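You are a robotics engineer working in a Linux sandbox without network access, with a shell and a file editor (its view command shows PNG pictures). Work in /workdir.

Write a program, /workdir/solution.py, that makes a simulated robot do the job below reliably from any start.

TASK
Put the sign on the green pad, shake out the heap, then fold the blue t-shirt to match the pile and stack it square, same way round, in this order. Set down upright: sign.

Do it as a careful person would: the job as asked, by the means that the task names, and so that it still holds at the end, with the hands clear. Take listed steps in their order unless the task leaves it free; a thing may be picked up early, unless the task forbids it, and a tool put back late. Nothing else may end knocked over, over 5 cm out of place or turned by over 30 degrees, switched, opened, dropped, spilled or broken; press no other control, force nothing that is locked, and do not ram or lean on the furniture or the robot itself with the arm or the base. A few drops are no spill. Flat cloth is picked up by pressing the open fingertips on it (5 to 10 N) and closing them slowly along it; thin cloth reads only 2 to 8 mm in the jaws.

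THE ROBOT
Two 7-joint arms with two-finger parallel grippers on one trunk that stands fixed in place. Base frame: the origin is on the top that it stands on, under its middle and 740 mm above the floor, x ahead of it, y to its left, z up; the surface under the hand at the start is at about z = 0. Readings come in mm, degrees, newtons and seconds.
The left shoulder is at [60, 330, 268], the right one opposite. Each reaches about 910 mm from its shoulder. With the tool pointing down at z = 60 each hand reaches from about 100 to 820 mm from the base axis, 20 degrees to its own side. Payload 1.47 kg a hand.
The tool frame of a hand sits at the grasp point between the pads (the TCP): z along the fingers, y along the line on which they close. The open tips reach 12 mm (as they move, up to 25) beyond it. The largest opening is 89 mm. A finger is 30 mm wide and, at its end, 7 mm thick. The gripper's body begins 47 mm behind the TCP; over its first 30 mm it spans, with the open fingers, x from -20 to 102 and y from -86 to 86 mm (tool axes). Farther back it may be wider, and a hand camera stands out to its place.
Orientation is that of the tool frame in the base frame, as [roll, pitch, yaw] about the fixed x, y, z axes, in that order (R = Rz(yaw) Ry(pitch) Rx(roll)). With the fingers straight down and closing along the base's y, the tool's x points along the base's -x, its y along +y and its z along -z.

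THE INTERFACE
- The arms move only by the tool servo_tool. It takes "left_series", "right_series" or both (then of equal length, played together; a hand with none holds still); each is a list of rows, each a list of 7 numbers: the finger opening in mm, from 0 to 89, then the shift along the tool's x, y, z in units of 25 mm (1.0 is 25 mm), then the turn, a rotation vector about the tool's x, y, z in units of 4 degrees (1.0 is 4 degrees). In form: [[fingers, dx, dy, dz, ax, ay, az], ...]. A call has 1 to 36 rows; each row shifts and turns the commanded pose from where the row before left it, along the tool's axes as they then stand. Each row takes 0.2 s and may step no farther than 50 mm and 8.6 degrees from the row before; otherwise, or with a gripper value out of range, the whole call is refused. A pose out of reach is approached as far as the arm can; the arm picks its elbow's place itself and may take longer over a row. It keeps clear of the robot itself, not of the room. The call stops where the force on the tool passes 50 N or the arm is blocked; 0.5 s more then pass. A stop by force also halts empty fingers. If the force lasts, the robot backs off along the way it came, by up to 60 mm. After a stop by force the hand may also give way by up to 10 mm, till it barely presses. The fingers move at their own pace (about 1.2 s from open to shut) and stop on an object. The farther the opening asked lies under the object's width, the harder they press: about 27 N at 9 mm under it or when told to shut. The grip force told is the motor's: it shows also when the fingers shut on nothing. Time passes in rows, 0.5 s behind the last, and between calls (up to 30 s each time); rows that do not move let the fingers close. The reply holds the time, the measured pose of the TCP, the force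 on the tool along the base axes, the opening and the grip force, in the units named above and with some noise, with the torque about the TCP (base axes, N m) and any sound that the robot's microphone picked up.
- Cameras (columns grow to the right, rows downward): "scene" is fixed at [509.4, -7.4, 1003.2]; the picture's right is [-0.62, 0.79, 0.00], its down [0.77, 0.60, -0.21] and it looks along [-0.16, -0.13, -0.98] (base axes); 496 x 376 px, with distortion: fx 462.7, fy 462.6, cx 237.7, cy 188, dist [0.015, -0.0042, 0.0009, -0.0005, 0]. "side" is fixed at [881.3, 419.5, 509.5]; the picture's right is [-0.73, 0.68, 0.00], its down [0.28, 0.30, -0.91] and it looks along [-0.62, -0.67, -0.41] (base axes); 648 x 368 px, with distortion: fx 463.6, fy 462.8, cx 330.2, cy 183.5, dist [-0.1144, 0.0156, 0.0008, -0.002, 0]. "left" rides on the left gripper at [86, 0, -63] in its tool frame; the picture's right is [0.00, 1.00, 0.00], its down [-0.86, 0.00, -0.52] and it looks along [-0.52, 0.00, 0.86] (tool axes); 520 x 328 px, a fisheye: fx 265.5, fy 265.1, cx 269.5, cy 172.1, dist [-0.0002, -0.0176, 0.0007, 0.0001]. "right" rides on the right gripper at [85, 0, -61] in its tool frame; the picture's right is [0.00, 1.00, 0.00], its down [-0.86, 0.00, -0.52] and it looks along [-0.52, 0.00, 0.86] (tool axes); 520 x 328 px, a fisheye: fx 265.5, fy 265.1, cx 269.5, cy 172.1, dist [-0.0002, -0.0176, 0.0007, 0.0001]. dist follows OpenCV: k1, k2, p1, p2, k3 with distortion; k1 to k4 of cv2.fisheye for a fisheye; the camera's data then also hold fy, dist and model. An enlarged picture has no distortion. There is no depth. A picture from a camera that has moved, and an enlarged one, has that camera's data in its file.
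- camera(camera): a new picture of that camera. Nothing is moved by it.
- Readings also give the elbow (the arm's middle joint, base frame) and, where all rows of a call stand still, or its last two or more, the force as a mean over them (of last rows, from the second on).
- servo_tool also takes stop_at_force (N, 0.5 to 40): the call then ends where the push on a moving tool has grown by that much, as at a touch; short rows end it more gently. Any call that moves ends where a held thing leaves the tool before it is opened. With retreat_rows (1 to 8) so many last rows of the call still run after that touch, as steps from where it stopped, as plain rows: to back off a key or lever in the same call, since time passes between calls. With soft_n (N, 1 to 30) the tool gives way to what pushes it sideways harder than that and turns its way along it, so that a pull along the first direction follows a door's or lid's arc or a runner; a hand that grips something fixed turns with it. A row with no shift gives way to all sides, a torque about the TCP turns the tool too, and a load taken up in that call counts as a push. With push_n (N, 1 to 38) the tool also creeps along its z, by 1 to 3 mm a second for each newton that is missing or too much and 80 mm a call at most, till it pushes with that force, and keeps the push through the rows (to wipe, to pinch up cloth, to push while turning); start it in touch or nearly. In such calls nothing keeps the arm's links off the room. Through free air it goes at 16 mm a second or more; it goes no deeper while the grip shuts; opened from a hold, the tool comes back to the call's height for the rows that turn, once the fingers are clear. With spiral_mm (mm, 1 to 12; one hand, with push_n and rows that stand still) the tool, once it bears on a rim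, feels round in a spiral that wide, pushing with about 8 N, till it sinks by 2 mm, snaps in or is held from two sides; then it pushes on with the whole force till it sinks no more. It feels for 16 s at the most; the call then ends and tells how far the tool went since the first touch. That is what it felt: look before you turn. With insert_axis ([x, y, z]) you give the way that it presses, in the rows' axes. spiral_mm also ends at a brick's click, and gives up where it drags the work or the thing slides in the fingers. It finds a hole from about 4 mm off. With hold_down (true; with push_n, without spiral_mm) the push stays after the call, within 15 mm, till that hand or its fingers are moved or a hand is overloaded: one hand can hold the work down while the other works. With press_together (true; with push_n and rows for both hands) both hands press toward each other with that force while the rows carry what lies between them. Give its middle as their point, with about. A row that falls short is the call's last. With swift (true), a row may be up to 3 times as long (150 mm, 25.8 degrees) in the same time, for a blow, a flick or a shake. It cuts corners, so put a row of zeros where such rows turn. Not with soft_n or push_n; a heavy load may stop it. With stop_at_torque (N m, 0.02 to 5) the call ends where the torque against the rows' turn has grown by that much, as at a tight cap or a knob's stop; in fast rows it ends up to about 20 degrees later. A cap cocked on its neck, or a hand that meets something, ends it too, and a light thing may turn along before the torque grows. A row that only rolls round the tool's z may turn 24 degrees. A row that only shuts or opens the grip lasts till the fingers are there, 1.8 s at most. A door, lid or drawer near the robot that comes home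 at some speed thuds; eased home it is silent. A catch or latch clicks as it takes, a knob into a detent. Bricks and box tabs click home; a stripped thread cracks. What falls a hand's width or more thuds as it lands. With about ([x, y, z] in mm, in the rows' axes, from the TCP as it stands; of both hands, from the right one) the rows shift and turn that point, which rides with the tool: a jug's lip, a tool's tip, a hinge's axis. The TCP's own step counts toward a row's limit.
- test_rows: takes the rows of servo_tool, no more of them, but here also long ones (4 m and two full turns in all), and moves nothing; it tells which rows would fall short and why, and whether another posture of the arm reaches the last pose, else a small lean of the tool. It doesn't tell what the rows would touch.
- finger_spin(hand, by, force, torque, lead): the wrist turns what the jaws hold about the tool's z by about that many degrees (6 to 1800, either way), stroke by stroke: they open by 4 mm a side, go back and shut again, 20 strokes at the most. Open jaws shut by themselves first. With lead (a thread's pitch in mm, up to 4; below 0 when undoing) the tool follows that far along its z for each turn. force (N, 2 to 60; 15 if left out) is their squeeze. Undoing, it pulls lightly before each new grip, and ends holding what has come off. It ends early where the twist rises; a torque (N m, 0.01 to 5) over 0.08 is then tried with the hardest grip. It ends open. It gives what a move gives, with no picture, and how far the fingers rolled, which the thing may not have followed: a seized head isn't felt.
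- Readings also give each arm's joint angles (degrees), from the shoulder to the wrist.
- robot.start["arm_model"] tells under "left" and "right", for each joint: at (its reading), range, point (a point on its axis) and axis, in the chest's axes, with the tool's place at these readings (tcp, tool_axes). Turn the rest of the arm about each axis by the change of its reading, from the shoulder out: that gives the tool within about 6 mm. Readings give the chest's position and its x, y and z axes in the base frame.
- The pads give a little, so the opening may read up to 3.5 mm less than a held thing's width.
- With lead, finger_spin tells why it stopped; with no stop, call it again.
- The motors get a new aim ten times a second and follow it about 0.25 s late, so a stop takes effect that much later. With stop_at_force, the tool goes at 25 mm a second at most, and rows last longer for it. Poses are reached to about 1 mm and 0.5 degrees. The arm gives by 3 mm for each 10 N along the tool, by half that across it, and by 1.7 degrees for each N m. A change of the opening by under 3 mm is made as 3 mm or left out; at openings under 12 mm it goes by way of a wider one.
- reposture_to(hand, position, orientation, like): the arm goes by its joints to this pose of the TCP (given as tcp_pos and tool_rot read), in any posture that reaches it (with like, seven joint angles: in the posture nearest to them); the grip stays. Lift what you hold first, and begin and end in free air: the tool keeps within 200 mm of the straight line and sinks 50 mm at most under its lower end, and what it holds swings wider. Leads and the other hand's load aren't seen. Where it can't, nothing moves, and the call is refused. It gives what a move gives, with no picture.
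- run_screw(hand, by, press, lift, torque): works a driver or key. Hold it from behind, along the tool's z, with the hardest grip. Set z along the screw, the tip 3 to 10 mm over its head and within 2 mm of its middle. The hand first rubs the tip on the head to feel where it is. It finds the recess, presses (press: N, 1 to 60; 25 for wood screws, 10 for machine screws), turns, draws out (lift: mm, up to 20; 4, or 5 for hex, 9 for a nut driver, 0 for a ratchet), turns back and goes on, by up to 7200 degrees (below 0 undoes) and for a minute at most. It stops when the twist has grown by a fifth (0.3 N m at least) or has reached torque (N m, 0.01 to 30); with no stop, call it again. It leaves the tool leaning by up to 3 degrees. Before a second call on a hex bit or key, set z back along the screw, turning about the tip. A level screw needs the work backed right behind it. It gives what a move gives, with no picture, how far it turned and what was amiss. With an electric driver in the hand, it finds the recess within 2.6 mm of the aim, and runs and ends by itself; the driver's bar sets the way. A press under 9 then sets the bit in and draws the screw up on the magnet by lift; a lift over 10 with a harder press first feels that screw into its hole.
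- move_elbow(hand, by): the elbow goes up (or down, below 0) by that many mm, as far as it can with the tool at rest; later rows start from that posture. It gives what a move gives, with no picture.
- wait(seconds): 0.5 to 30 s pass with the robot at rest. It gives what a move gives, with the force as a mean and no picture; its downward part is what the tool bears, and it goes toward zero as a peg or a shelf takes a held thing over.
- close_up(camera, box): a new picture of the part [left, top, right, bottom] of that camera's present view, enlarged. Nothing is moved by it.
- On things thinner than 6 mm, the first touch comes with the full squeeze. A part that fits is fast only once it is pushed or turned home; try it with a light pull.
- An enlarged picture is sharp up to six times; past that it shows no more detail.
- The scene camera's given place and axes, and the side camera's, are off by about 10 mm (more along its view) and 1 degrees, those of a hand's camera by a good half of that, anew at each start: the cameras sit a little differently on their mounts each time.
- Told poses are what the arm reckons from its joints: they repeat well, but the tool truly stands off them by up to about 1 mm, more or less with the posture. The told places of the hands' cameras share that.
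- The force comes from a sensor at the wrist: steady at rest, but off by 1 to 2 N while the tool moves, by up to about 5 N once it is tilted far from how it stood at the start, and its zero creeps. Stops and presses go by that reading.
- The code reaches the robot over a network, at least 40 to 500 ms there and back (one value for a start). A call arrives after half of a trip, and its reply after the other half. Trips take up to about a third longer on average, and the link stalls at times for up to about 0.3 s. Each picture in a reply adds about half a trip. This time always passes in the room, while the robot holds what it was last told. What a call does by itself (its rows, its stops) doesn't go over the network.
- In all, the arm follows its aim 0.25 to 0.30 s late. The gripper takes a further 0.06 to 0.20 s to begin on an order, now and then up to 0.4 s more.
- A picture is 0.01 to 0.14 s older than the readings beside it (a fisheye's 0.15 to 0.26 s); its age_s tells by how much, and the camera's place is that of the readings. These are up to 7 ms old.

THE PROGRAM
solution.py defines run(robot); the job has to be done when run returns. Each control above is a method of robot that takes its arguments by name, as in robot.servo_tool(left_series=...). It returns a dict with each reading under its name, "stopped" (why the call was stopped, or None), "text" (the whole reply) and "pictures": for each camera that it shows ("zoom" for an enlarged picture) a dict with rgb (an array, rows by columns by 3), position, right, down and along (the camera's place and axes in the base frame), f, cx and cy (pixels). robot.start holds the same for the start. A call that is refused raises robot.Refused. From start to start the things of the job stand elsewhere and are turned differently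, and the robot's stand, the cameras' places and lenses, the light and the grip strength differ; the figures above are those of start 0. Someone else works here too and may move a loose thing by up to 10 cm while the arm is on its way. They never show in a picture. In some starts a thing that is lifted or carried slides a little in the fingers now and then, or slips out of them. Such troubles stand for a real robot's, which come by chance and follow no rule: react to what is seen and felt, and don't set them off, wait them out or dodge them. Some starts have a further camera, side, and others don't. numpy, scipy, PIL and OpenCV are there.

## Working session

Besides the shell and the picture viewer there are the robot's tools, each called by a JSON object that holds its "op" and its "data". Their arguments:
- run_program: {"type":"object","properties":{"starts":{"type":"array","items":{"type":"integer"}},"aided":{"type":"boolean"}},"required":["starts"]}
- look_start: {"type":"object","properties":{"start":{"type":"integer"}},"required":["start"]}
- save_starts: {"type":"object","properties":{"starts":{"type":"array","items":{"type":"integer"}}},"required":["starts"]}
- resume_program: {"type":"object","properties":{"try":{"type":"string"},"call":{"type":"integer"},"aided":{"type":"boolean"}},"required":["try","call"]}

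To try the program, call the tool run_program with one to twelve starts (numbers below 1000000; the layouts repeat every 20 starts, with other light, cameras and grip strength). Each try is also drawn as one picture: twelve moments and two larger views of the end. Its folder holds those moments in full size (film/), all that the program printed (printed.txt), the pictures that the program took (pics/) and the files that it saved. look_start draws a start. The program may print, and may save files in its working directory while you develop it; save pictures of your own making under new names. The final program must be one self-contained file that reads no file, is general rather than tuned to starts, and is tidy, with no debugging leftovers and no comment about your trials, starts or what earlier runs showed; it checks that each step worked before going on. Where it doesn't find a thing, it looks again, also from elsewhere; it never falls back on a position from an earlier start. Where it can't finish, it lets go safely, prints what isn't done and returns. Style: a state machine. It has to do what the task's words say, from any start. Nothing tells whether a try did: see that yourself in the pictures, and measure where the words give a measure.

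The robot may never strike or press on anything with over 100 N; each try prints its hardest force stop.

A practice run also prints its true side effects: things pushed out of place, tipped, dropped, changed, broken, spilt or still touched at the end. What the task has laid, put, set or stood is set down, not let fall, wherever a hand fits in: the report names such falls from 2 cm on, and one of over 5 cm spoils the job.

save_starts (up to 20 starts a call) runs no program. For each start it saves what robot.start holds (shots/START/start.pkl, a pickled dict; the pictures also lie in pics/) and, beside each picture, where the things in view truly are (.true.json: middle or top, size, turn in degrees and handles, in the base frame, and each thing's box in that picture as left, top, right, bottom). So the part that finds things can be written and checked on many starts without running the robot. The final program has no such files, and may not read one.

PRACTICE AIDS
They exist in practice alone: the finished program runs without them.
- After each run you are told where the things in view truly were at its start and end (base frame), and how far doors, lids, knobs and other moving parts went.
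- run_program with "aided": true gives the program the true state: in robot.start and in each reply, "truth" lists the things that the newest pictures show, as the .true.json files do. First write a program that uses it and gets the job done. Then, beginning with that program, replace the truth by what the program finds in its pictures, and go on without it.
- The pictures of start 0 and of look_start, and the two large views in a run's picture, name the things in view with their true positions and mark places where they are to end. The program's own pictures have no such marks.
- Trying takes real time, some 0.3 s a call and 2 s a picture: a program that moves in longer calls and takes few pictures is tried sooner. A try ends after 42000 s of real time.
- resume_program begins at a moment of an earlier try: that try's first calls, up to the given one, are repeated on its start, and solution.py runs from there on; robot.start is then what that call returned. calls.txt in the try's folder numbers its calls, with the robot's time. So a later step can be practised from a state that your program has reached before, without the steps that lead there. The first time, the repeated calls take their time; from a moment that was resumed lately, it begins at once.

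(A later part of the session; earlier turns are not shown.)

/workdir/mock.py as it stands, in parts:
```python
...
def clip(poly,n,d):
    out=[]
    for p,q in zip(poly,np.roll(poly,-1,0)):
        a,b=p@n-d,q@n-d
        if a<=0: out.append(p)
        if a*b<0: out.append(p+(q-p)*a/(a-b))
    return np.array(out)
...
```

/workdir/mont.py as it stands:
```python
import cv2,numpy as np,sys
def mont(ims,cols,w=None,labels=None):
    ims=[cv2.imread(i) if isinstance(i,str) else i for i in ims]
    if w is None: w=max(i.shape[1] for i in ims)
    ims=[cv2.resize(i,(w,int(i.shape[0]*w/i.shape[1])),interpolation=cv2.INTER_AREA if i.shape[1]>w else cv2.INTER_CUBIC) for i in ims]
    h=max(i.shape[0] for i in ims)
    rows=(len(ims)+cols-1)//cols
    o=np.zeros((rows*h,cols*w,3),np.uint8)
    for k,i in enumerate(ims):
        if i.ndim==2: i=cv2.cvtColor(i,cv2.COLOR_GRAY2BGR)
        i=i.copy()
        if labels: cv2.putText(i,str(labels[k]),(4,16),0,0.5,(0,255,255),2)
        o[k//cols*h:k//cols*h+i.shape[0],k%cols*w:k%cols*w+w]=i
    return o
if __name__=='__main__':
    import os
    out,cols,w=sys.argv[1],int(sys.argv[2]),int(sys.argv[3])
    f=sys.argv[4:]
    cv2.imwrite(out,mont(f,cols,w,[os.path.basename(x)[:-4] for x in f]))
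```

View /workdir/v/a.jpg

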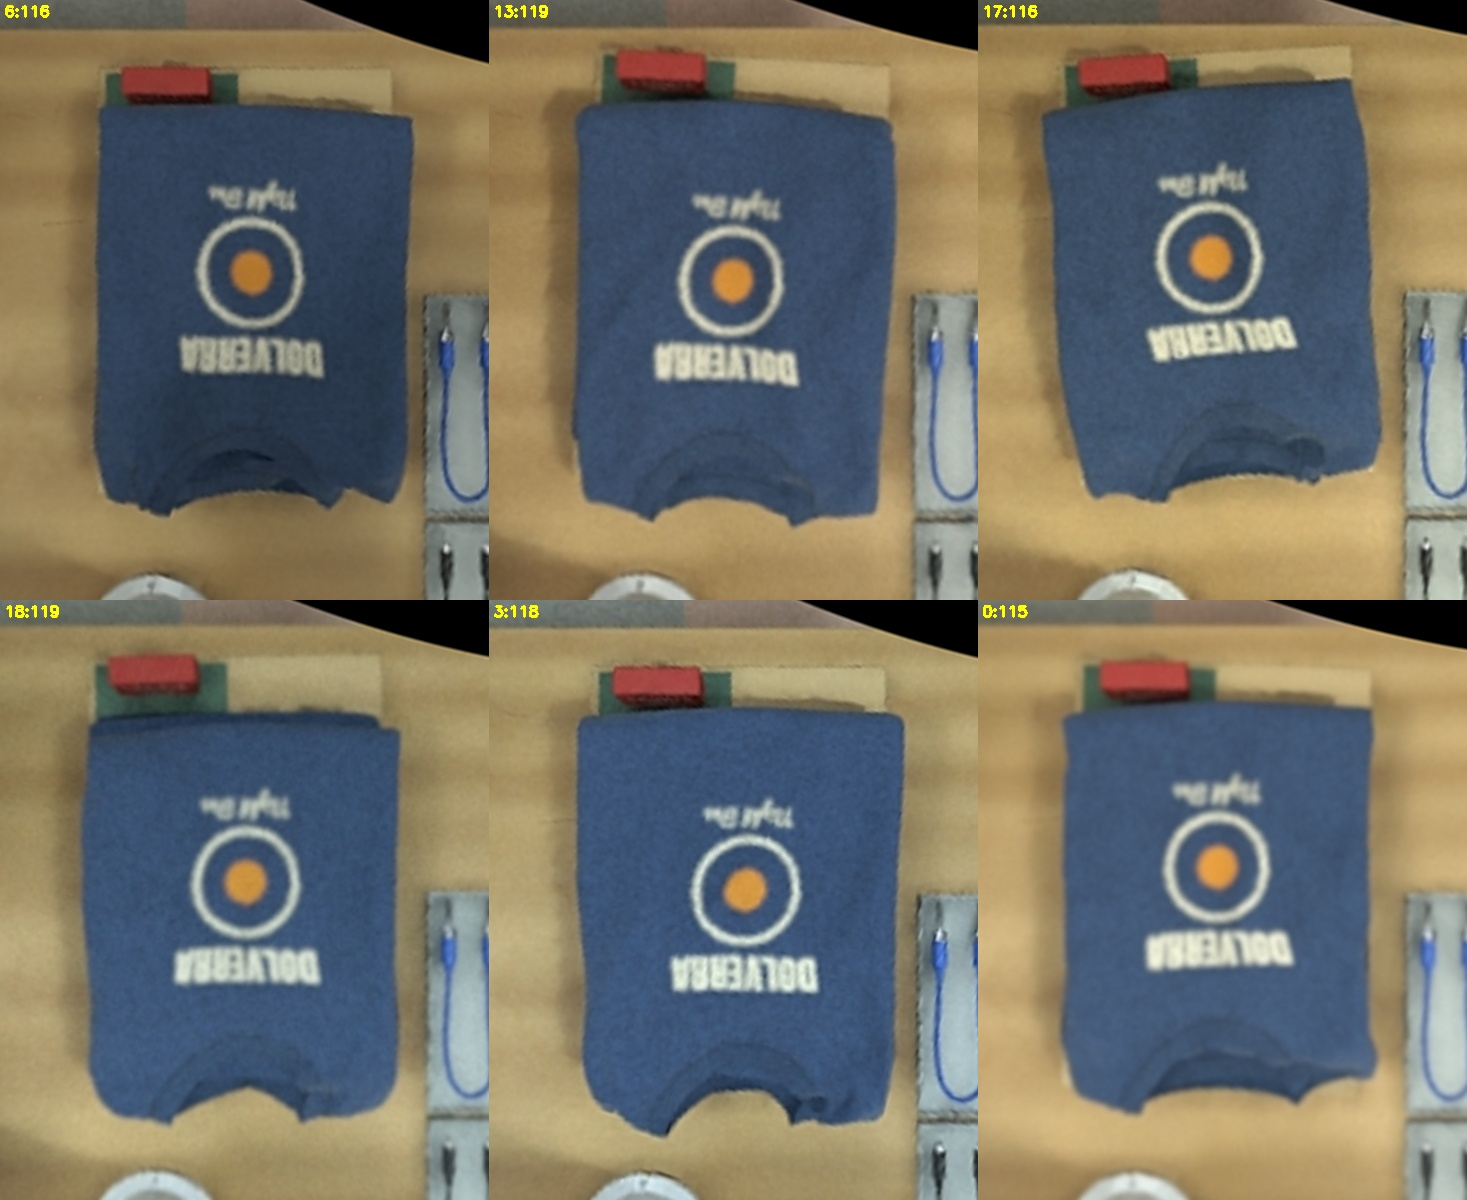

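```bash
cd /workdir; for s in 6 13 17 18 3 0; do echo "--- $s"; grep -E "^pad " runs/027_start$s/log.txt | sed -n 3p; sed -n '/== pull_strip/,/== fold_collar/p' runs/027_start$s/log.txt | grep -E "pinch|corners" | cut -c1-260; sed -n '/== stack/,/FORCED/p' runs/027_start$s/log.txt | grep -E "truth|name| stack | pinch|carry" | sed 's/.*corners.: \(\[\[.*\]\]\).*/      corners \1/' | uniq -f2 | cut -c1-200; done
```

```text
--- 6
corners [[-332.0, -95.0], [-328.0, 100.0]]
 #81 pinch real 4559 t=173.6 stopped in row 11 (right hand): the force on the tool passed its limit | l [431, -244, 7, -10, 0, 0] F[0.2, -0.3, 0.6] w39.5 | r [237, -244, 10, 0, -1, 0] F[-0.3, 0.6, 1.0] w40.5
 #82 pinch real 4876 t=180.7  | l [433, -244, 5, -9, 0, 0] F[-0.1, 1.7, 6.0] w4.0 | r [239, -244, 4, 0, 0, 0] F[-1.0, 0.6, 6.1] w4.0
== stack 1
   #96 truth [[402, -16, 9], [320, -10, 17], [372, 64, 5], [445, 33, 8]] neck [360, -96, 2] top 40.0 open 0.28
      corners [[242.0, -97.0, 9.0], [491.0, -92.0, 14.0], [507.0, 254.0, 31.0], [233.0, 263.0, 13.0]]
   #97 truth [[402, -16, 9], [320, -10, 17], [372, 64, 5], [445, 33, 8]] neck [360, -96, 2] top 40.0 open 0.28
      corners [[242.0, -97.0, 9.0], [491.0, -92.0, 14.0], [507.0, 254.0, 31.0], [233.0, 263.0, 13.0]]
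   #99 truth [[402, -16, 9], [320, -10, 17], [372, 64, 5], [445, 33, 8]] neck [360, -96, 2] top 40.0 open 0.28
      corners [[242.0, -97.0, 9.0], [491.0, -92.0, 14.0], [507.0, 254.0, 31.0], [233.0, 263.0, 13.0]]
   #101 truth [[402, -16, 9], [320, -10, 17], [372, 64, 5], [445, 33, 8]] neck [360, -96, 2] top 40.0 open 0.28
      corners [[242.0, -97.0, 9.0], [491.0, -92.0, 14.0], [507.0, 254.0, 31.0], [233.0, 263.0, 13.0]]
 #102 pinch real 6297 t=226.5  | l [259, 16, 11, 90, 11, 0] F[0.3, -0.3, 0.2] w78.1 | r [472, 15, 12, 90, -11, 0] F[-0.7, -0.2, -0.3] w78.1
 #103 pinch real 6603 t=232.4  | l [268, 12, 6, 90, 12, 0] F[11.3, 1.3, 10.9] w11.6 | r [465, 17, 8, 90, -12, 0] F[-11.5, -0.4, 11.8] w12.3
 #104 carry real 6797 t=235.1  | l [268, 105, 348, 90, 14, 0] F[5.2, -0.2, -0.7] w9.7 | r [459, 104, 346, 90, -5, 10] F[-4.9, 0.4, -0.9] w10.1
 #105 carry real 7162 t=240.0  | l [534, -336, 306, 0, 4, -51] F[0.9, -6.2, 0.0] w9.1 | r [541, -528, 319, 0, 1, 45] F[-0.5, 6.5, -1.2] w9.7
   #106 truth [[503, -476, 295], [513, -379, 296], [573, -440, 268], [557, -513, 306]] neck [454, -435, 259] top 349.0 open 0.14
      corners [[453.0, -304.0, 261.0], [456.0, -569.0, 301.0], [615.0, -576.0, 140.0], [619.0, -305.0, 121.0]]
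 #107 carry real 7373 t=244.0  | l [320, -333, 74, 0, -29, -49] F[1.4, -6.9, 0.6] w9.1 | r [321, -526, 71, 0, -29, 48] F[0.3, 6.7, 0.6] w9.7
   #108 truth [[284, -475, 76], [298, -375, 77], [368, -438, 50], [331, -508, 55]] neck [233, -424, 68] top 119.0 open 0.26
      corners [[234.0, -296.0, 76.0], [244.0, -567.0, 76.0], [552.0, -570.0, 62.0], [563.0, -296.0, 58.0]]
 #109 carry real 7454 t=245.4  | l [320, -333, 67, 0, -10, -48] F[0.5, -6.2, 0.0] w9.1 | r [321, -526, 66, 0, -9, 48] F[-0.4, 6.5, 0.6] w9.1
   #110 truth [[281, -475, 55], [295, -376, 63], [369, -438, 50], [335, -510, 53]] neck [221, -426, 48] top 100.0 open 0.28
      corners [[232.0, -294.0, 50.0], [235.0, -562.0, 58.0], [553.0, -570.0, 61.0], [564.0, -295.0, 57.0]]
 #111 stack real 7653 t=250.0  | l [223, -331, 70, 0, -10, -48] F[0.6, -0.2, 0.4] w33.2 | r [224, -528, 68, 0, -9, 48] F[0.1, 0.6, -0.2] w33.2
   #112 truth [[280, -473, 55], [293, -377, 61], [369, -438, 50], [333, -510, 54]] neck [219, -427, 47] top 88.0 open 0.28
      corners [[210.0, -309.0, 69.0], [211.0, -544.0, 62.0], [552.0, -570.0, 60.0], [563.0, -296.0, 58.0]]
 #113 stack real 7721 t=252.4  | l [203, -271, 149, 0, -10, -48] F[0.5, -0.1, 0.2] w33.2 | r [204, -587, 147, 0, -9, 48] F[0.2, 0.2, 0.2] w33.2
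   #116 truth [[280, -473, 55], [293, -377, 61], [369, -438, 50], [333, -510, 54]] neck [219, -427, 47] top 84.0 open 0.29
      corners [[216.0, -297.0, 45.0], [211.0, -552.0, 60.0], [552.0, -570.0, 60.0], [563.0, -296.0, 58.0]]
   #117 truth [[280, -473, 55], [293, -377, 61], [369, -438, 50], [333, -510, 54]] neck [219, -427, 47] top 84.0 open 0.29
      corners [[216.0, -297.0, 45.0], [211.0, -552.0, 60.0], [552.0, -570.0, 60.0], [563.0, -296.0, 58.0]]
   #119 truth [[280, -473, 55], [293, -377, 61], [369, -438, 50], [333, -510, 54]] neck [219, -427, 47] top 84.0 open 0.29
--- 13
corners [[-326.0, -90.0], [-327.0, 91.0]]
 #81 pinch real 4718 t=170.3  | l [419, -232, 3, -11, 0, 0] F[1.0, -0.8, 3.9] w39.6 | r [240, -230, 8, -1, -1, 0] F[-0.1, 0.6, -0.3] w40.0
 #82 pinch real 5077 t=177.4  | l [420, -232, 4, -11, 0, 0] F[0.7, 1.2, 5.7] w5.5 | r [242, -229, 4, -1, 0, 0] F[-0.3, 0.9, 6.0] w4.0
== stack 1
   #96 truth [[384, -9, 7], [329, 4, 21], [362, 71, 5], [492, 55, 11]] neck [343, -81, 2] top 45.0 open 0.28
      corners [[229.0, -78.0, 11.0], [487.0, -95.0, 10.0], [514.0, 252.0, 24.0], [250.0, 266.0, 30.0]]
   #97 truth [[384, -9, 7], [329, 4, 21], [362, 71, 5], [492, 55, 11]] neck [343, -81, 2] top 45.0 open 0.28
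      corners [[229.0, -78.0, 11.0], [487.0, -95.0, 10.0], [514.0, 252.0, 24.0], [250.0, 266.0, 30.0]]
   #99 truth [[384, -9, 7], [329, 4, 21], [362, 71, 5], [492, 55, 11]] neck [343, -81, 2] top 45.0 open 0.28
      corners [[229.0, -78.0, 11.0], [487.0, -95.0, 10.0], [514.0, 252.0, 24.0], [250.0, 266.0, 30.0]]
   #101 truth [[384, -9, 7], [329, 4, 21], [362, 71, 5], [492, 55, 11]] neck [343, -81, 2] top 45.0 open 0.28
      corners [[229.0, -78.0, 11.0], [487.0, -95.0, 10.0], [514.0, 252.0, 24.0], [250.0, 266.0, 30.0]]
 #102 pinch real 6296 t=218.4  | l [258, 22, 12, 85, 11, -1] F[0.6, 0.0, 0.4] w78.0 | r [472, 4, 12, 85, -11, 1] F[0.4, 0.4, 1.1] w78.0
 #103 pinch real 6565 t=223.7  | l [267, 18, 7, 85, 12, -1] F[10.0, -0.4, 10.6] w7.9 | r [464, 9, 9, 85, -12, 1] F[-10.2, 1.5, 11.5] w12.0
 #104 carry real 6766 t=226.9  | l [276, 112, 357, 84, 14, -1] F[4.8, -0.9, -0.6] w7.2 | r [469, 94, 354, 85, -5, 11] F[-4.1, 1.2, 0.0] w10.8
 #105 carry real 7101 t=231.8  | l [545, -331, 313, -3, 3, -53] F[0.1, -4.5, -1.1] w6.8 | r [544, -524, 330, -2, 3, 45] F[0.3, 5.5, -0.1] w10.0
   #106 truth [[515, -457, 300], [540, -393, 301], [590, -413, 262], [566, -541, 313]] neck [474, -434, 266] top 356.0 open 0.13
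      corners [[469.0, -304.0, 264.0], [464.0, -566.0, 313.0], [618.0, -570.0, 156.0], [616.0, -300.0, 123.0]]
 #107 carry real 7300 t=235.6  | l [325, -318, 76, -2, -31, -48] F[0.7, -6.1, -1.0] w6.8 | r [318, -515, 75, -3, -27, 49] F[2.2, 6.8, 4.0] w10.0
   #108 truth [[289, -445, 79], [313, -377, 68], [388, -407, 50], [364, -536, 63]] neck [236, -414, 67] top 112.0 open 0.27
      corners [[239.0, -284.0, 73.0], [241.0, -559.0, 96.0], [558.0, -554.0, 68.0], [564.0, -288.0, 74.0]]
 #109 carry real 7373 t=237.0  | l [323, -317, 70, -2, -12, -48] F[0.2, -5.3, -1.0] w6.8 | r [318, -514, 69, -2, -7, 48] F[1.1, 6.3, 2.3] w10.0
   #110 truth [[288, -444, 55], [312, -377, 63], [388, -407, 50], [365, -540, 65]] neck [236, -415, 47] top 98.0 open 0.27
      corners [[240.0, -282.0, 52.0], [236.0, -555.0, 65.0], [558.0, -554.0, 68.0], [565.0, -287.0, 73.0]]
 #111 stack real 7527 t=240.8  | l [270, -313, 73, -2, -11, -48] F[0.6, -0.2, -1.2] w27.6 | r [263, -512, 73, -2, -7, 48] F[0.7, 1.5, 1.8] w35.2
   #112 truth [[288, -443, 53], [312, -377, 63], [388, -407, 50], [364, -542, 63]] neck [234, -417, 47] top 93.0 open 0.27
      corners [[221.0, -295.0, 65.0], [217.0, -539.0, 85.0], [559.0, -555.0, 67.0], [565.0, -288.0, 73.0]]
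 #113 stack real 7601 t=242.8  | l [270, -313, 73, -2, -11, -48] F[0.7, -0.4, -1.0] w4.0 | r [263, -513, 73, -2, -7, 48] F[0.7, 1.4, 2.0] w5.2
 #114 stack real 7687 t=244.7  | l [252, -312, 64, -2, -2, -47] F[0.7, -0.3, -0.9] w4.0 | r [244, -512, 65, -2, 2, 48] F[0.5, 1.7, 1.1] w5.2
   #115 truth [[287, -442, 53], [308, -380, 63], [387, -407, 50], [360, -542, 61]] neck [212, -411, 47] top 92.0 open 0.29
      corners [[204.0, -296.0, 63.0], [199.0, -534.0, 74.0], [551.0, -555.0, 62.0], [558.0, -287.0, 55.0]]
 #116 stack real 7783 t=248.5  | l [253, -254, 144, -2, -2, -47] F[0.4, -0.1, -1.0] w22.1 | r [242, -570, 145, -2, 3, 48] F[0.0, 1.4, 1.2] w24.0
   #119 truth [[287, -442, 52], [308, -381, 63], [387, -407, 50], [361, -542, 60]] neck [212, -411, 47] top 91.0 open 0.29
      corners [[207.0, -289.0, 44.0], [200.0, -550.0, 52.0], [551.0, -555.0, 62.0], [558.0, -287.0, 54.0]]
   #120 truth [[287, -442, 52], [308, -381, 63], [387, -407, 50], [361, -542, 60]] neck [212, -411, 47] top 91.0 open 0.29
      corners [[207.0, -289.0, 44.0], [200.0, -550.0, 52.0], [551.0, -555.0, 62.0], [558.0, -287.0, 54.0]]
   #122 truth [[287, -442, 52], [308, -381, 63], [387, -407, 50], [361, -542, 60]] neck [212, -411, 47] top 91.0 open 0.29
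--- 17
pad [ 593. -329.] [127.  45.] -84.8 pile [ 394. -414.] [362. 287.] 5.0
corners [[-322.0, -87.0], [-319.0, 96.0]]
 #81 pinch real 5341 t=195.3  | l [426, -227, 8, -10, 0, 0] F[0.0, -0.2, 0.3] w39.1 | r [242, -222, 6, -1, 0, 0] F[0.0, -0.3, 0.6] w40.1
 #82 pinch real 5642 t=202.5  | l [427, -227, 3, -11, 0, 0] F[-0.6, 1.3, 6.3] w4.1 | r [244, -220, 4, -1, 0, 0] F[0.3, 1.0, 5.2] w4.1
== stack 1
   #96 truth [[368, 1, 14], [315, 13, 11], [270, 39, 9], [455, 77, 9]] neck [346, -86, 2] top 41.0 open 0.29
      corners [[205.0, 267.0, 21.0], [215.0, -84.0, 8.0], [468.0, -77.0, 3.0], [475.0, 274.0, 35.0]]
   #97 truth [[368, 1, 14], [315, 13, 11], [270, 39, 9], [455, 77, 9]] neck [346, -86, 2] top 41.0 open 0.29
      corners [[205.0, 267.0, 21.0], [215.0, -84.0, 8.0], [468.0, -77.0, 3.0], [475.0, 274.0, 35.0]]
   #99 truth [[368, 1, 14], [315, 13, 11], [270, 39, 9], [455, 77, 9]] neck [346, -86, 2] top 41.0 open 0.29
      corners [[205.0, 267.0, 21.0], [215.0, -84.0, 8.0], [468.0, -77.0, 3.0], [475.0, 274.0, 35.0]]
   #101 truth [[368, 1, 14], [315, 13, 11], [270, 39, 9], [455, 77, 9]] neck [346, -86, 2] top 41.0 open 0.29
      corners [[205.0, 267.0, 21.0], [215.0, -84.0, 8.0], [468.0, -77.0, 3.0], [475.0, 274.0, 35.0]]
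 #102 pinch real 7162 t=254.3  | l [235, 30, 11, 90, 11, 0] F[0.0, 0.0, 0.7] w78.0 | r [451, 31, 11, 90, -11, 0] F[0.4, 0.1, 0.0] w78.0
 #103 pinch real 7417 t=259.2  | l [243, 27, 8, 91, 12, 0] F[9.8, 0.5, 10.8] w12.0 | r [445, 34, 8, 91, -12, 0] F[-10.1, -1.4, 12.2] w8.9
 #104 carry real 7561 t=262.1  | l [245, 122, 350, 90, 14, 0] F[4.4, -0.5, -0.4] w10.3 | r [440, 120, 348, 90, -5, 10] F[-3.9, 0.5, -0.9] w7.7
 #105 carry real 7797 t=267.1  | l [541, -304, 310, 5, 3, -45] F[0.2, -5.9, -0.3] w10.1 | r [564, -501, 323, 5, 0, 44] F[-0.3, 7.0, -0.9] w7.7
   #106 truth [[524, -451, 290], [534, -370, 287], [557, -315, 298], [603, -499, 322]] neck [469, -416, 254] top 352.0 open 0.15
      corners [[455.0, -273.0, 268.0], [480.0, -542.0, 286.0], [679.0, -530.0, 159.0], [611.0, -263.0, 169.0]]
 #107 carry real 7983 t=271.3  | l [328, -319, 74, 5, -25, -51] F[-0.9, -5.4, 0.4] w10.1 | r [344, -519, 75, 5, -33, 46] F[0.8, 8.1, 1.1] w7.7
   #108 truth [[299, -464, 65], [306, -385, 60], [335, -335, 58], [383, -515, 62]] neck [250, -431, 51] top 111.0 open 0.27
      corners [[236.0, -290.0, 68.0], [257.0, -561.0, 78.0], [580.0, -535.0, 57.0], [554.0, -263.0, 65.0]]
 #109 carry real 8105 t=273.1  | l [327, -319, 69, 5, -5, -49] F[-0.1, -5.6, -0.4] w10.1 | r [343, -519, 68, 5, -13, 47] F[0.0, 7.1, 0.7] w7.7
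   #110 truth [[301, -465, 65], [308, -384, 59], [340, -333, 56], [385, -518, 65]] neck [244, -429, 47] top 102.0 open 0.27
      corners [[236.0, -288.0, 49.0], [251.0, -554.0, 52.0], [580.0, -535.0, 57.0], [555.0, -262.0, 63.0]]
 #111 stack real 8578 t=277.4  | l [247, -323, 73, 5, -5, -48] F[-0.8, 1.5, -0.2] w40.1 | r [264, -529, 74, 5, -13, 47] F[0.5, 0.6, 0.4] w34.3
   #112 truth [[301, -463, 65], [306, -388, 56], [337, -340, 54], [382, -523, 64]] neck [242, -430, 47] top 86.0 open 0.28
      corners [[211.0, -308.0, 67.0], [233.0, -548.0, 68.0], [583.0, -533.0, 67.0], [555.0, -262.0, 62.0]]
 #113 stack real 8784 t=280.7  | l [222, -267, 153, 5, -5, -48] F[-0.7, 1.3, -0.1] w40.1 | r [249, -590, 154, 5, -13, 47] F[0.7, 0.3, 0.4] w34.3
   #116 truth [[301, -464, 65], [306, -387, 56], [337, -340, 55], [382, -523, 64]] neck [242, -430, 47] top 86.0 open 0.28
      corners [[210.0, -307.0, 55.0], [238.0, -554.0, 51.0], [583.0, -533.0, 67.0], [555.0, -262.0, 62.0]]
   #117 truth [[301, -464, 65], [306, -387, 56], [337, -340, 55], [382, -523, 64]] neck [242, -430, 47] top 86.0 open 0.28
      corners [[210.0, -307.0, 55.0], [238.0, -554.0, 51.0], [583.0, -533.0, 67.0], [555.0, -262.0, 62.0]]
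--- 18
pad [ 593. -336.] [126.  44.] -87.0 pile [ 389. -416.] [365. 289.] 1.9
corners [[-325.0, -93.0], [-326.0, 98.0]]
 #81 pinch real 5032 t=197.5  | l [429, -231, 3, -11, 0, 0] F[0.3, -0.5, 2.6] w40.0 | r [238, -228, 5, -1, 0, 0] F[-0.2, -0.9, 1.0] w40.0
 #82 pinch real 5172 t=201.0  | l [430, -231, 4, -11, 0, 0] F[-0.5, 1.3, 6.3] w3.5 | r [240, -227, 4, -1, 0, 0] F[-0.8, -0.1, 7.8] w4.5
== stack 1
   #96 truth [[390, -4, 9], [326, 2, 16], [326, 71, 15], [414, 52, 13]] neck [352, -71, 2] top 46.0 open 0.28
      corners [[225.0, -47.0, 4.0], [489.0, -63.0, 12.0], [506.0, 275.0, 13.0], [231.0, 272.0, 12.0]]
   #97 truth [[390, -4, 9], [326, 2, 16], [326, 71, 15], [414, 52, 13]] neck [352, -71, 2] top 46.0 open 0.28
      corners [[225.0, -47.0, 4.0], [489.0, -63.0, 12.0], [506.0, 275.0, 13.0], [231.0, 272.0, 12.0]]
   #99 truth [[390, -4, 9], [326, 2, 16], [326, 71, 15], [414, 52, 13]] neck [352, -71, 2] top 46.0 open 0.28
      corners [[225.0, -47.0, 4.0], [489.0, -63.0, 12.0], [506.0, 275.0, 13.0], [231.0, 272.0, 12.0]]
   #101 truth [[390, -4, 9], [326, 2, 16], [326, 71, 15], [414, 52, 13]] neck [352, -71, 2] top 46.0 open 0.28
      corners [[225.0, -47.0, 4.0], [489.0, -63.0, 12.0], [506.0, 275.0, 13.0], [231.0, 272.0, 12.0]]
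 #102 pinch real 6797 t=257.1  | l [254, 30, 11, 88, 11, 0] F[0.0, -0.3, 0.3] w77.2 | r [466, 23, 6, 88, -11, 0] F[-0.1, -0.9, 0.2] w77.5
 #103 pinch real 7211 t=263.0  | l [262, 26, 8, 89, 12, -1] F[10.3, -0.8, 10.2] w12.5 | r [460, 26, 6, 89, -12, 0] F[-9.9, -1.3, 10.9] w10.8
 #104 carry real 7372 t=265.9  | l [266, 120, 351, 88, 14, 0] F[5.4, -0.6, -1.1] w10.5 | r [459, 112, 350, 89, -5, 11] F[-5.1, 0.3, -0.8] w9.2
 #105 carry real 7633 t=271.0  | l [534, -323, 310, 0, 2, -50] F[0.1, -6.7, -0.8] w10.0 | r [542, -516, 322, 1, 0, 46] F[0.9, 5.8, -1.3] w8.8
   #106 truth [[506, -461, 282], [517, -382, 293], [562, -363, 271], [561, -474, 301]] neck [464, -417, 269] top 350.0 open 0.13
      corners [[460.0, -294.0, 289.0], [461.0, -554.0, 315.0], [627.0, -564.0, 126.0], [600.0, -293.0, 150.0]]
 #107 carry real 7844 t=275.5  | l [319, -321, 73, 1, -29, -49] F[0.4, -5.6, 0.0] w10.0 | r [320, -516, 71, 0, -30, 49] F[2.3, 4.4, 0.9] w8.8
   #108 truth [[278, -456, 63], [295, -378, 65], [354, -373, 52], [335, -474, 57]] neck [243, -411, 65] top 111.0 open 0.26
      corners [[255.0, -275.0, 75.0], [250.0, -558.0, 82.0], [564.0, -559.0, 58.0], [557.0, -283.0, 64.0]]
 #109 carry real 7954 t=277.5  | l [317, -322, 68, 1, -9, -48] F[0.1, -6.1, -0.7] w10.0 | r [320, -515, 66, 0, -10, 49] F[1.0, 4.6, 0.5] w8.8
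   #110 truth [[278, -457, 56], [295, -377, 62], [355, -373, 54], [336, -474, 57]] neck [242, -413, 47] top 98.0 open 0.26
      corners [[244.0, -286.0, 57.0], [241.0, -552.0, 65.0], [565.0, -559.0, 57.0], [557.0, -283.0, 63.0]]
 #111 stack real 8317 t=281.8  | l [270, -320, 70, 1, -9, -48] F[0.2, -0.4, -0.9] w34.8 | r [272, -518, 69, 1, -10, 48] F[1.3, -0.1, 0.4] w32.8
   #112 truth [[278, -454, 55], [295, -381, 61], [356, -376, 54], [335, -473, 58]] neck [241, -415, 47] top 88.0 open 0.27
      corners [[229.0, -289.0, 63.0], [227.0, -544.0, 70.0], [565.0, -559.0, 56.0], [557.0, -283.0, 63.0]]
 #113 stack real 8592 t=284.4  | l [270, -320, 70, 1, -9, -48] F[0.4, -0.7, -0.8] w6.5 | r [273, -518, 69, 1, -10, 48] F[1.6, 0.0, 0.7] w7.5
 #114 stack real 8882 t=286.9  | l [242, -321, 63, 1, 1, -48] F[0.0, -0.4, 0.2] w6.5 | r [245, -518, 61, 0, 0, 48] F[1.7, -0.1, 0.6] w7.5
   #115 truth [[253, -454, 55], [269, -380, 61], [331, -376, 54], [311, -474, 58]] neck [217, -418, 47] top 90.0 open 0.27
      corners [[199.0, -300.0, 61.0], [196.0, -540.0, 65.0], [541.0, -558.0, 61.0], [533.0, -282.0, 64.0]]
 #116 stack real 9148 t=290.7  | l [241, -262, 142, 1, 1, -48] F[0.0, -0.3, -0.6] w27.5 | r [244, -577, 140, 1, 0, 48] F[1.3, -0.6, 0.5] w29.5
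   #119 truth [[253, -453, 55], [270, -381, 61], [331, -376, 54], [311, -474, 58]] neck [217, -418, 47] top 85.0 open 0.27
      corners [[202.0, -293.0, 41.0], [202.0, -548.0, 41.0], [542.0, -558.0, 60.0], [533.0, -282.0, 64.0]]
   #120 truth [[253, -453, 55], [270, -381, 61], [331, -376, 54], [311, -474, 58]] neck [217, -418, 47] top 85.0 open 0.27
      corners [[202.0, -293.0, 41.0], [202.0, -548.0, 41.0], [542.0, -558.0, 60.0], [533.0, -282.0, 64.0]]
--- 3
corners [[-326.0, -85.0], [-314.0, 98.0]]
 #79 pinch real 4787 t=183.1  | l [415, -240, 5, -12, 0, 0] F[-0.2, -0.2, 1.2] w40.0 | r [234, -223, 7, -2, 0, 0] F[0.2, -0.1, 0.2] w39.5
 #80 pinch real 4960 t=186.5  | l [416, -240, 5, -12, 0, 0] F[0.0, 1.2, 5.6] w5.2 | r [235, -223, 4, -2, 0, 0] F[0.9, -0.6, 5.9] w3.1
== stack 1
   #94 truth [[384, -1, 7], [312, 5, 11], [339, 53, 5], [406, 36, 13]] neck [352, -94, 2] top 41.0 open 0.3
      corners [[216.0, 259.0, 25.0], [224.0, -90.0, 8.0], [488.0, -85.0, 1.0], [497.0, 262.0, 20.0]]
   #95 truth [[384, -1, 7], [312, 5, 11], [339, 53, 5], [406, 36, 13]] neck [352, -94, 2] top 41.0 open 0.3
      corners [[216.0, 259.0, 25.0], [224.0, -90.0, 8.0], [488.0, -85.0, 1.0], [497.0, 262.0, 20.0]]
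   #97 truth [[384, -1, 7], [312, 5, 11], [339, 53, 5], [406, 36, 13]] neck [352, -94, 2] top 41.0 open 0.3
      corners [[216.0, 259.0, 25.0], [224.0, -90.0, 8.0], [488.0, -85.0, 1.0], [497.0, 262.0, 20.0]]
   #99 truth [[384, -1, 7], [312, 5, 11], [339, 53, 5], [406, 36, 13]] neck [352, -94, 2] top 41.0 open 0.3
      corners [[216.0, 259.0, 25.0], [224.0, -90.0, 8.0], [488.0, -85.0, 1.0], [497.0, 262.0, 20.0]]
 #101 pinch real 6364 t=238.4  | l [248, 19, 12, 91, 11, 1] F[0.1, 0.2, 0.2] w78.5 | r [462, 22, 12, 91, -11, 0] F[0.5, 0.0, 0.4] w77.5
 #102 pinch real 6744 t=244.7  | l [256, 16, 8, 91, 12, 0] F[10.7, -0.7, 9.3] w12.0 | r [456, 24, 7, 91, -12, 0] F[-8.9, -1.7, 11.5] w8.3
 #103 carry real 6950 t=247.5  | l [258, 110, 346, 91, 14, 1] F[4.2, 0.1, -1.0] w10.9 | r [451, 111, 345, 91, -6, 10] F[-3.8, 0.1, -0.6] w7.5
 #104 carry real 7267 t=252.4  | l [537, -331, 303, 0, 2, -49] F[1.0, -5.4, 0.7] w9.9 | r [541, -527, 318, 0, 0, 45] F[0.2, 5.3, -0.9] w7.3
   #105 truth [[511, -463, 282], [523, -377, 286], [568, -406, 265], [545, -483, 297]] neck [462, -428, 245] top 346.0 open 0.14
      corners [[459.0, -294.0, 251.0], [462.0, -570.0, 280.0], [617.0, -579.0, 134.0], [620.0, -298.0, 141.0]]
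 #106 carry real 7456 t=256.5  | l [322, -328, 74, 0, -30, -49] F[2.1, -6.7, 1.7] w9.9 | r [323, -525, 72, 0, -29, 49] F[1.1, 6.0, 0.5] w7.3
   #107 truth [[289, -460, 65], [302, -374, 65], [359, -407, 50], [326, -483, 59]] neck [246, -420, 47] top 107.0 open 0.27
      corners [[230.0, -289.0, 65.0], [249.0, -566.0, 55.0], [557.0, -570.0, 68.0], [555.0, -284.0, 55.0]]
 #108 carry real 7553 t=258.2  | l [321, -328, 68, 0, -10, -48] F[1.1, -6.0, 1.1] w9.9 | r [323, -526, 67, 0, -9, 48] F[0.5, 5.9, 0.1] w7.3
   #109 truth [[288, -460, 54], [302, -373, 56], [359, -408, 50], [326, -483, 58]] neck [243, -420, 47] top 95.0 open 0.27
      corners [[228.0, -288.0, 48.0], [243.0, -563.0, 48.0], [558.0, -570.0, 68.0], [555.0, -284.0, 54.0]]
 #110 stack real 7707 t=261.8  | l [256, -325, 71, 0, -10, -48] F[1.2, -0.3, 1.4] w34.8 | r [256, -526, 70, 0, -9, 48] F[0.7, 0.3, 0.1] w29.1
   #111 truth [[288, -460, 54], [301, -374, 56], [360, -409, 50], [325, -483, 59]] neck [240, -425, 47] top 87.0 open 0.28
      corners [[214.0, -300.0, 50.0], [213.0, -547.0, 61.0], [559.0, -570.0, 67.0], [555.0, -284.0, 54.0]]
 #112 stack real 7926 t=267.8  | l [256, -325, 71, 0, -10, -48] F[1.4, -0.3, 1.3] w6.0 | r [256, -526, 70, 0, -9, 48] F[0.5, 0.4, -0.1] w3.9
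 #113 stack real 8040 t=270.5  | l [241, -324, 63, 0, 0, -48] F[1.4, -0.6, 1.2] w6.0 | r [242, -526, 61, 0, 1, 48] F[0.6, 0.2, 0.1] w3.9
   #114 truth [[288, -459, 53], [299, -375, 55], [358, -409, 50], [324, -484, 58]] neck [228, -426, 47] top 89.0 open 0.28
      corners [[204.0, -307.0, 50.0], [198.0, -540.0, 65.0], [553.0, -569.0, 57.0], [554.0, -285.0, 58.0]]
 #115 stack real 8279 t=274.5  | l [231, -266, 143, 0, 0, -48] F[1.1, -0.5, 1.0] w26.0 | r [231, -585, 142, 0, 1, 48] F[0.5, 0.0, 0.0] w22.1
   #118 truth [[288, -459, 53], [300, -375, 55], [358, -409, 50], [324, -484, 58]] neck [228, -426, 47] top 83.0 open 0.29
      corners [[199.0, -299.0, 38.0], [195.0, -550.0, 52.0], [553.0, -569.0, 57.0], [554.0, -285.0, 58.0]]
   #119 truth [[288, -459, 53], [300, -375, 55], [358, -409, 50], [324, -484, 58]] neck [228, -426, 47] top 83.0 open 0.29
      corners [[199.0, -299.0, 38.0], [195.0, -550.0, 52.0], [553.0, -569.0, 57.0], [554.0, -285.0, 58.0]]
--- 0
corners [[-325.0, -88.0], [-327.0, 91.0]]
 #81 pinch real 4830 t=172.2 stopped in row 11 (right hand): the force on the tool passed its limit | l [427, -227, 7, -11, -1, 0] F[0.2, -0.1, 0.7] w39.6 | r [246, -230, 11, -1, -1, -1] F[-0.5, 1.1, 2.0] w40.0
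 #82 pinch real 5308 t=183.3  | l [427, -227, 5, -10, -1, 0] F[0.0, 1.6, 5.1] w4.4 | r [248, -229, 5, -1, -1, 0] F[-1.5, 0.7, 6.1] w3.6
== stack 1
   #96 truth [[400, -16, 11], [334, -3, 15], [340, 48, 8], [434, 18, 10]] neck [354, -99, 2] top 42.0 open 0.28
      corners [[232.0, -88.0, 9.0], [494.0, -100.0, 6.0], [521.0, 247.0, 18.0], [249.0, 255.0, 8.0]]
   #97 truth [[400, -16, 11], [334, -3, 15], [340, 48, 8], [434, 18, 10]] neck [354, -99, 2] top 42.0 open 0.28
      corners [[232.0, -88.0, 9.0], [494.0, -100.0, 6.0], [521.0, 247.0, 18.0], [249.0, 255.0, 8.0]]
   #98 truth [[400, -16, 11], [334, -3, 15], [340, 48, 8], [434, 18, 10]] neck [354, -99, 2] top 42.0 open 0.28
      corners [[232.0, -88.0, 9.0], [494.0, -100.0, 6.0], [521.0, 247.0, 18.0], [249.0, 255.0, 8.0]]
   #100 truth [[400, -16, 11], [334, -3, 15], [340, 48, 8], [434, 18, 10]] neck [354, -99, 2] top 42.0 open 0.28
      corners [[232.0, -88.0, 9.0], [494.0, -100.0, 6.0], [521.0, 247.0, 18.0], [249.0, 255.0, 8.0]]
 #101 pinch real 6441 t=222.3  | l [263, 14, 9, 87, 10, -1] F[-0.5, 0.0, 0.9] w78.0 | r [470, 0, 11, 87, -11, 1] F[0.2, 0.3, 0.0] w78.0
 #102 pinch real 6887 t=229.1  | l [271, 13, 11, 87, 12, -1] F[12.1, -1.2, 10.4] w11.6 | r [464, 4, 8, 87, -12, 1] F[-9.9, -0.2, 10.9] w10.0
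 #103 carry real 7099 t=231.8  | l [279, 104, 351, 86, 14, -1] F[4.3, -0.4, -0.2] w10.0 | r [467, 91, 351, 86, -5, 11] F[-5.6, 1.0, -1.1] w9.2
 #104 carry real 7354 t=236.7  | l [539, -319, 320, 0, 3, -50] F[0.6, -6.1, -0.3] w9.2 | r [543, -508, 325, 0, 0, 45] F[-0.8, 7.8, -0.6] w8.3
   #105 truth [[515, -459, 286], [530, -376, 291], [564, -374, 286], [556, -484, 306]] neck [463, -413, 265] top 355.0 open 0.13
      corners [[460.0, -283.0, 280.0], [477.0, -556.0, 292.0], [625.0, -549.0, 139.0], [623.0, -279.0, 138.0]]
 #106 carry real 7538 t=240.6  | l [313, -318, 73, 0, -31, -48] F[1.9, -5.2, 1.3] w8.8 | r [320, -506, 73, 0, -29, 49] F[0.0, 6.9, 1.7] w8.3
   #107 truth [[288, -458, 56], [303, -375, 60], [344, -379, 53], [327, -490, 52]] neck [229, -410, 59] top 109.0 open 0.27
      corners [[228.0, -281.0, 73.0], [249.0, -557.0, 67.0], [563.0, -551.0, 59.0], [549.0, -276.0, 47.0]]
 #108 carry real 7651 t=242.7  | l [312, -318, 68, 0, -10, -48] F[0.8, -5.1, 0.4] w8.3 | r [319, -506, 67, 0, -9, 49] F[-1.1, 6.6, 0.6] w8.3
   #109 truth [[289, -458, 56], [304, -374, 60], [344, -379, 55], [327, -490, 52]] neck [230, -412, 47] top 98.0 open 0.27
      corners [[229.0, -279.0, 51.0], [248.0, -556.0, 52.0], [563.0, -551.0, 58.0], [550.0, -276.0, 47.0]]
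 #110 stack real 7793 t=245.9  | l [284, -316, 70, 0, -10, -48] F[0.6, -0.2, 0.1] w31.6 | r [291, -508, 71, 0, -9, 48] F[-0.8, 1.7, -0.5] w31.3
   #111 truth [[288, -458, 56], [303, -376, 59], [345, -380, 54], [328, -490, 55]] neck [229, -412, 47] top 96.0 open 0.27
      corners [[210.0, -290.0, 54.0], [242.0, -555.0, 53.0], [563.0, -551.0, 57.0], [549.0, -276.0, 47.0]]
 #112 stack real 7867 t=248.6  | l [258, -257, 151, 0, -10, -48] F[0.8, -0.3, 0.1] w31.3 | r [262, -566, 150, 0, -9, 48] F[-0.6, 1.7, -0.5] w31.3
   #115 truth [[288, -458, 56], [303, -375, 60], [345, -380, 54], [328, -490, 55]] neck [229, -412, 47] top 86.0 open 0.28
      corners [[212.0, -288.0, 48.0], [231.0, -551.0, 55.0], [563.0, -551.0, 57.0], [549.0, -276.0, 47.0]]
   #116 truth [[288, -458, 56], [303, -375, 60], [345, -380, 54], [328, -490, 55]] neck [229, -412, 47] top 86.0 open 0.28
      corners [[212.0, -288.0, 48.0], [231.0, -551.0, 55.0], [563.0, -551.0, 57.0], [549.0, -276.0, 47.0]]
   #118 truth [[288, -458, 56], [303, -375, 60], [345, -380, 54], [328, -490, 55]] neck [229, -412, 47] top 86.0 open 0.28
```

```bash
cd /workdir; python3 - <<'E'
from tools import *
ims=[];lab=[]
for s in (6,13,17,18,3,0):
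    fs=sorted(glob.glob(f'runs/027_start{s}/raw/*_zoom.pkl'))
    for f in [fs[2],fs[3],fs[4],fs[-1]]:
        im=pickle.load(open(f,'rb'))['rgb'][...,::-1].astype(np.float32)
        ims.append(cv2.resize(np.clip((im-8)*1.5,0,255).astype(np.uint8),(470,280))); lab.append(f'{s}:{os.path.basename(f)[:3]}')
cv2.imwrite('v/a.jpg',mont(ims,4,470,lab))
E
```

```text
(no output)
```

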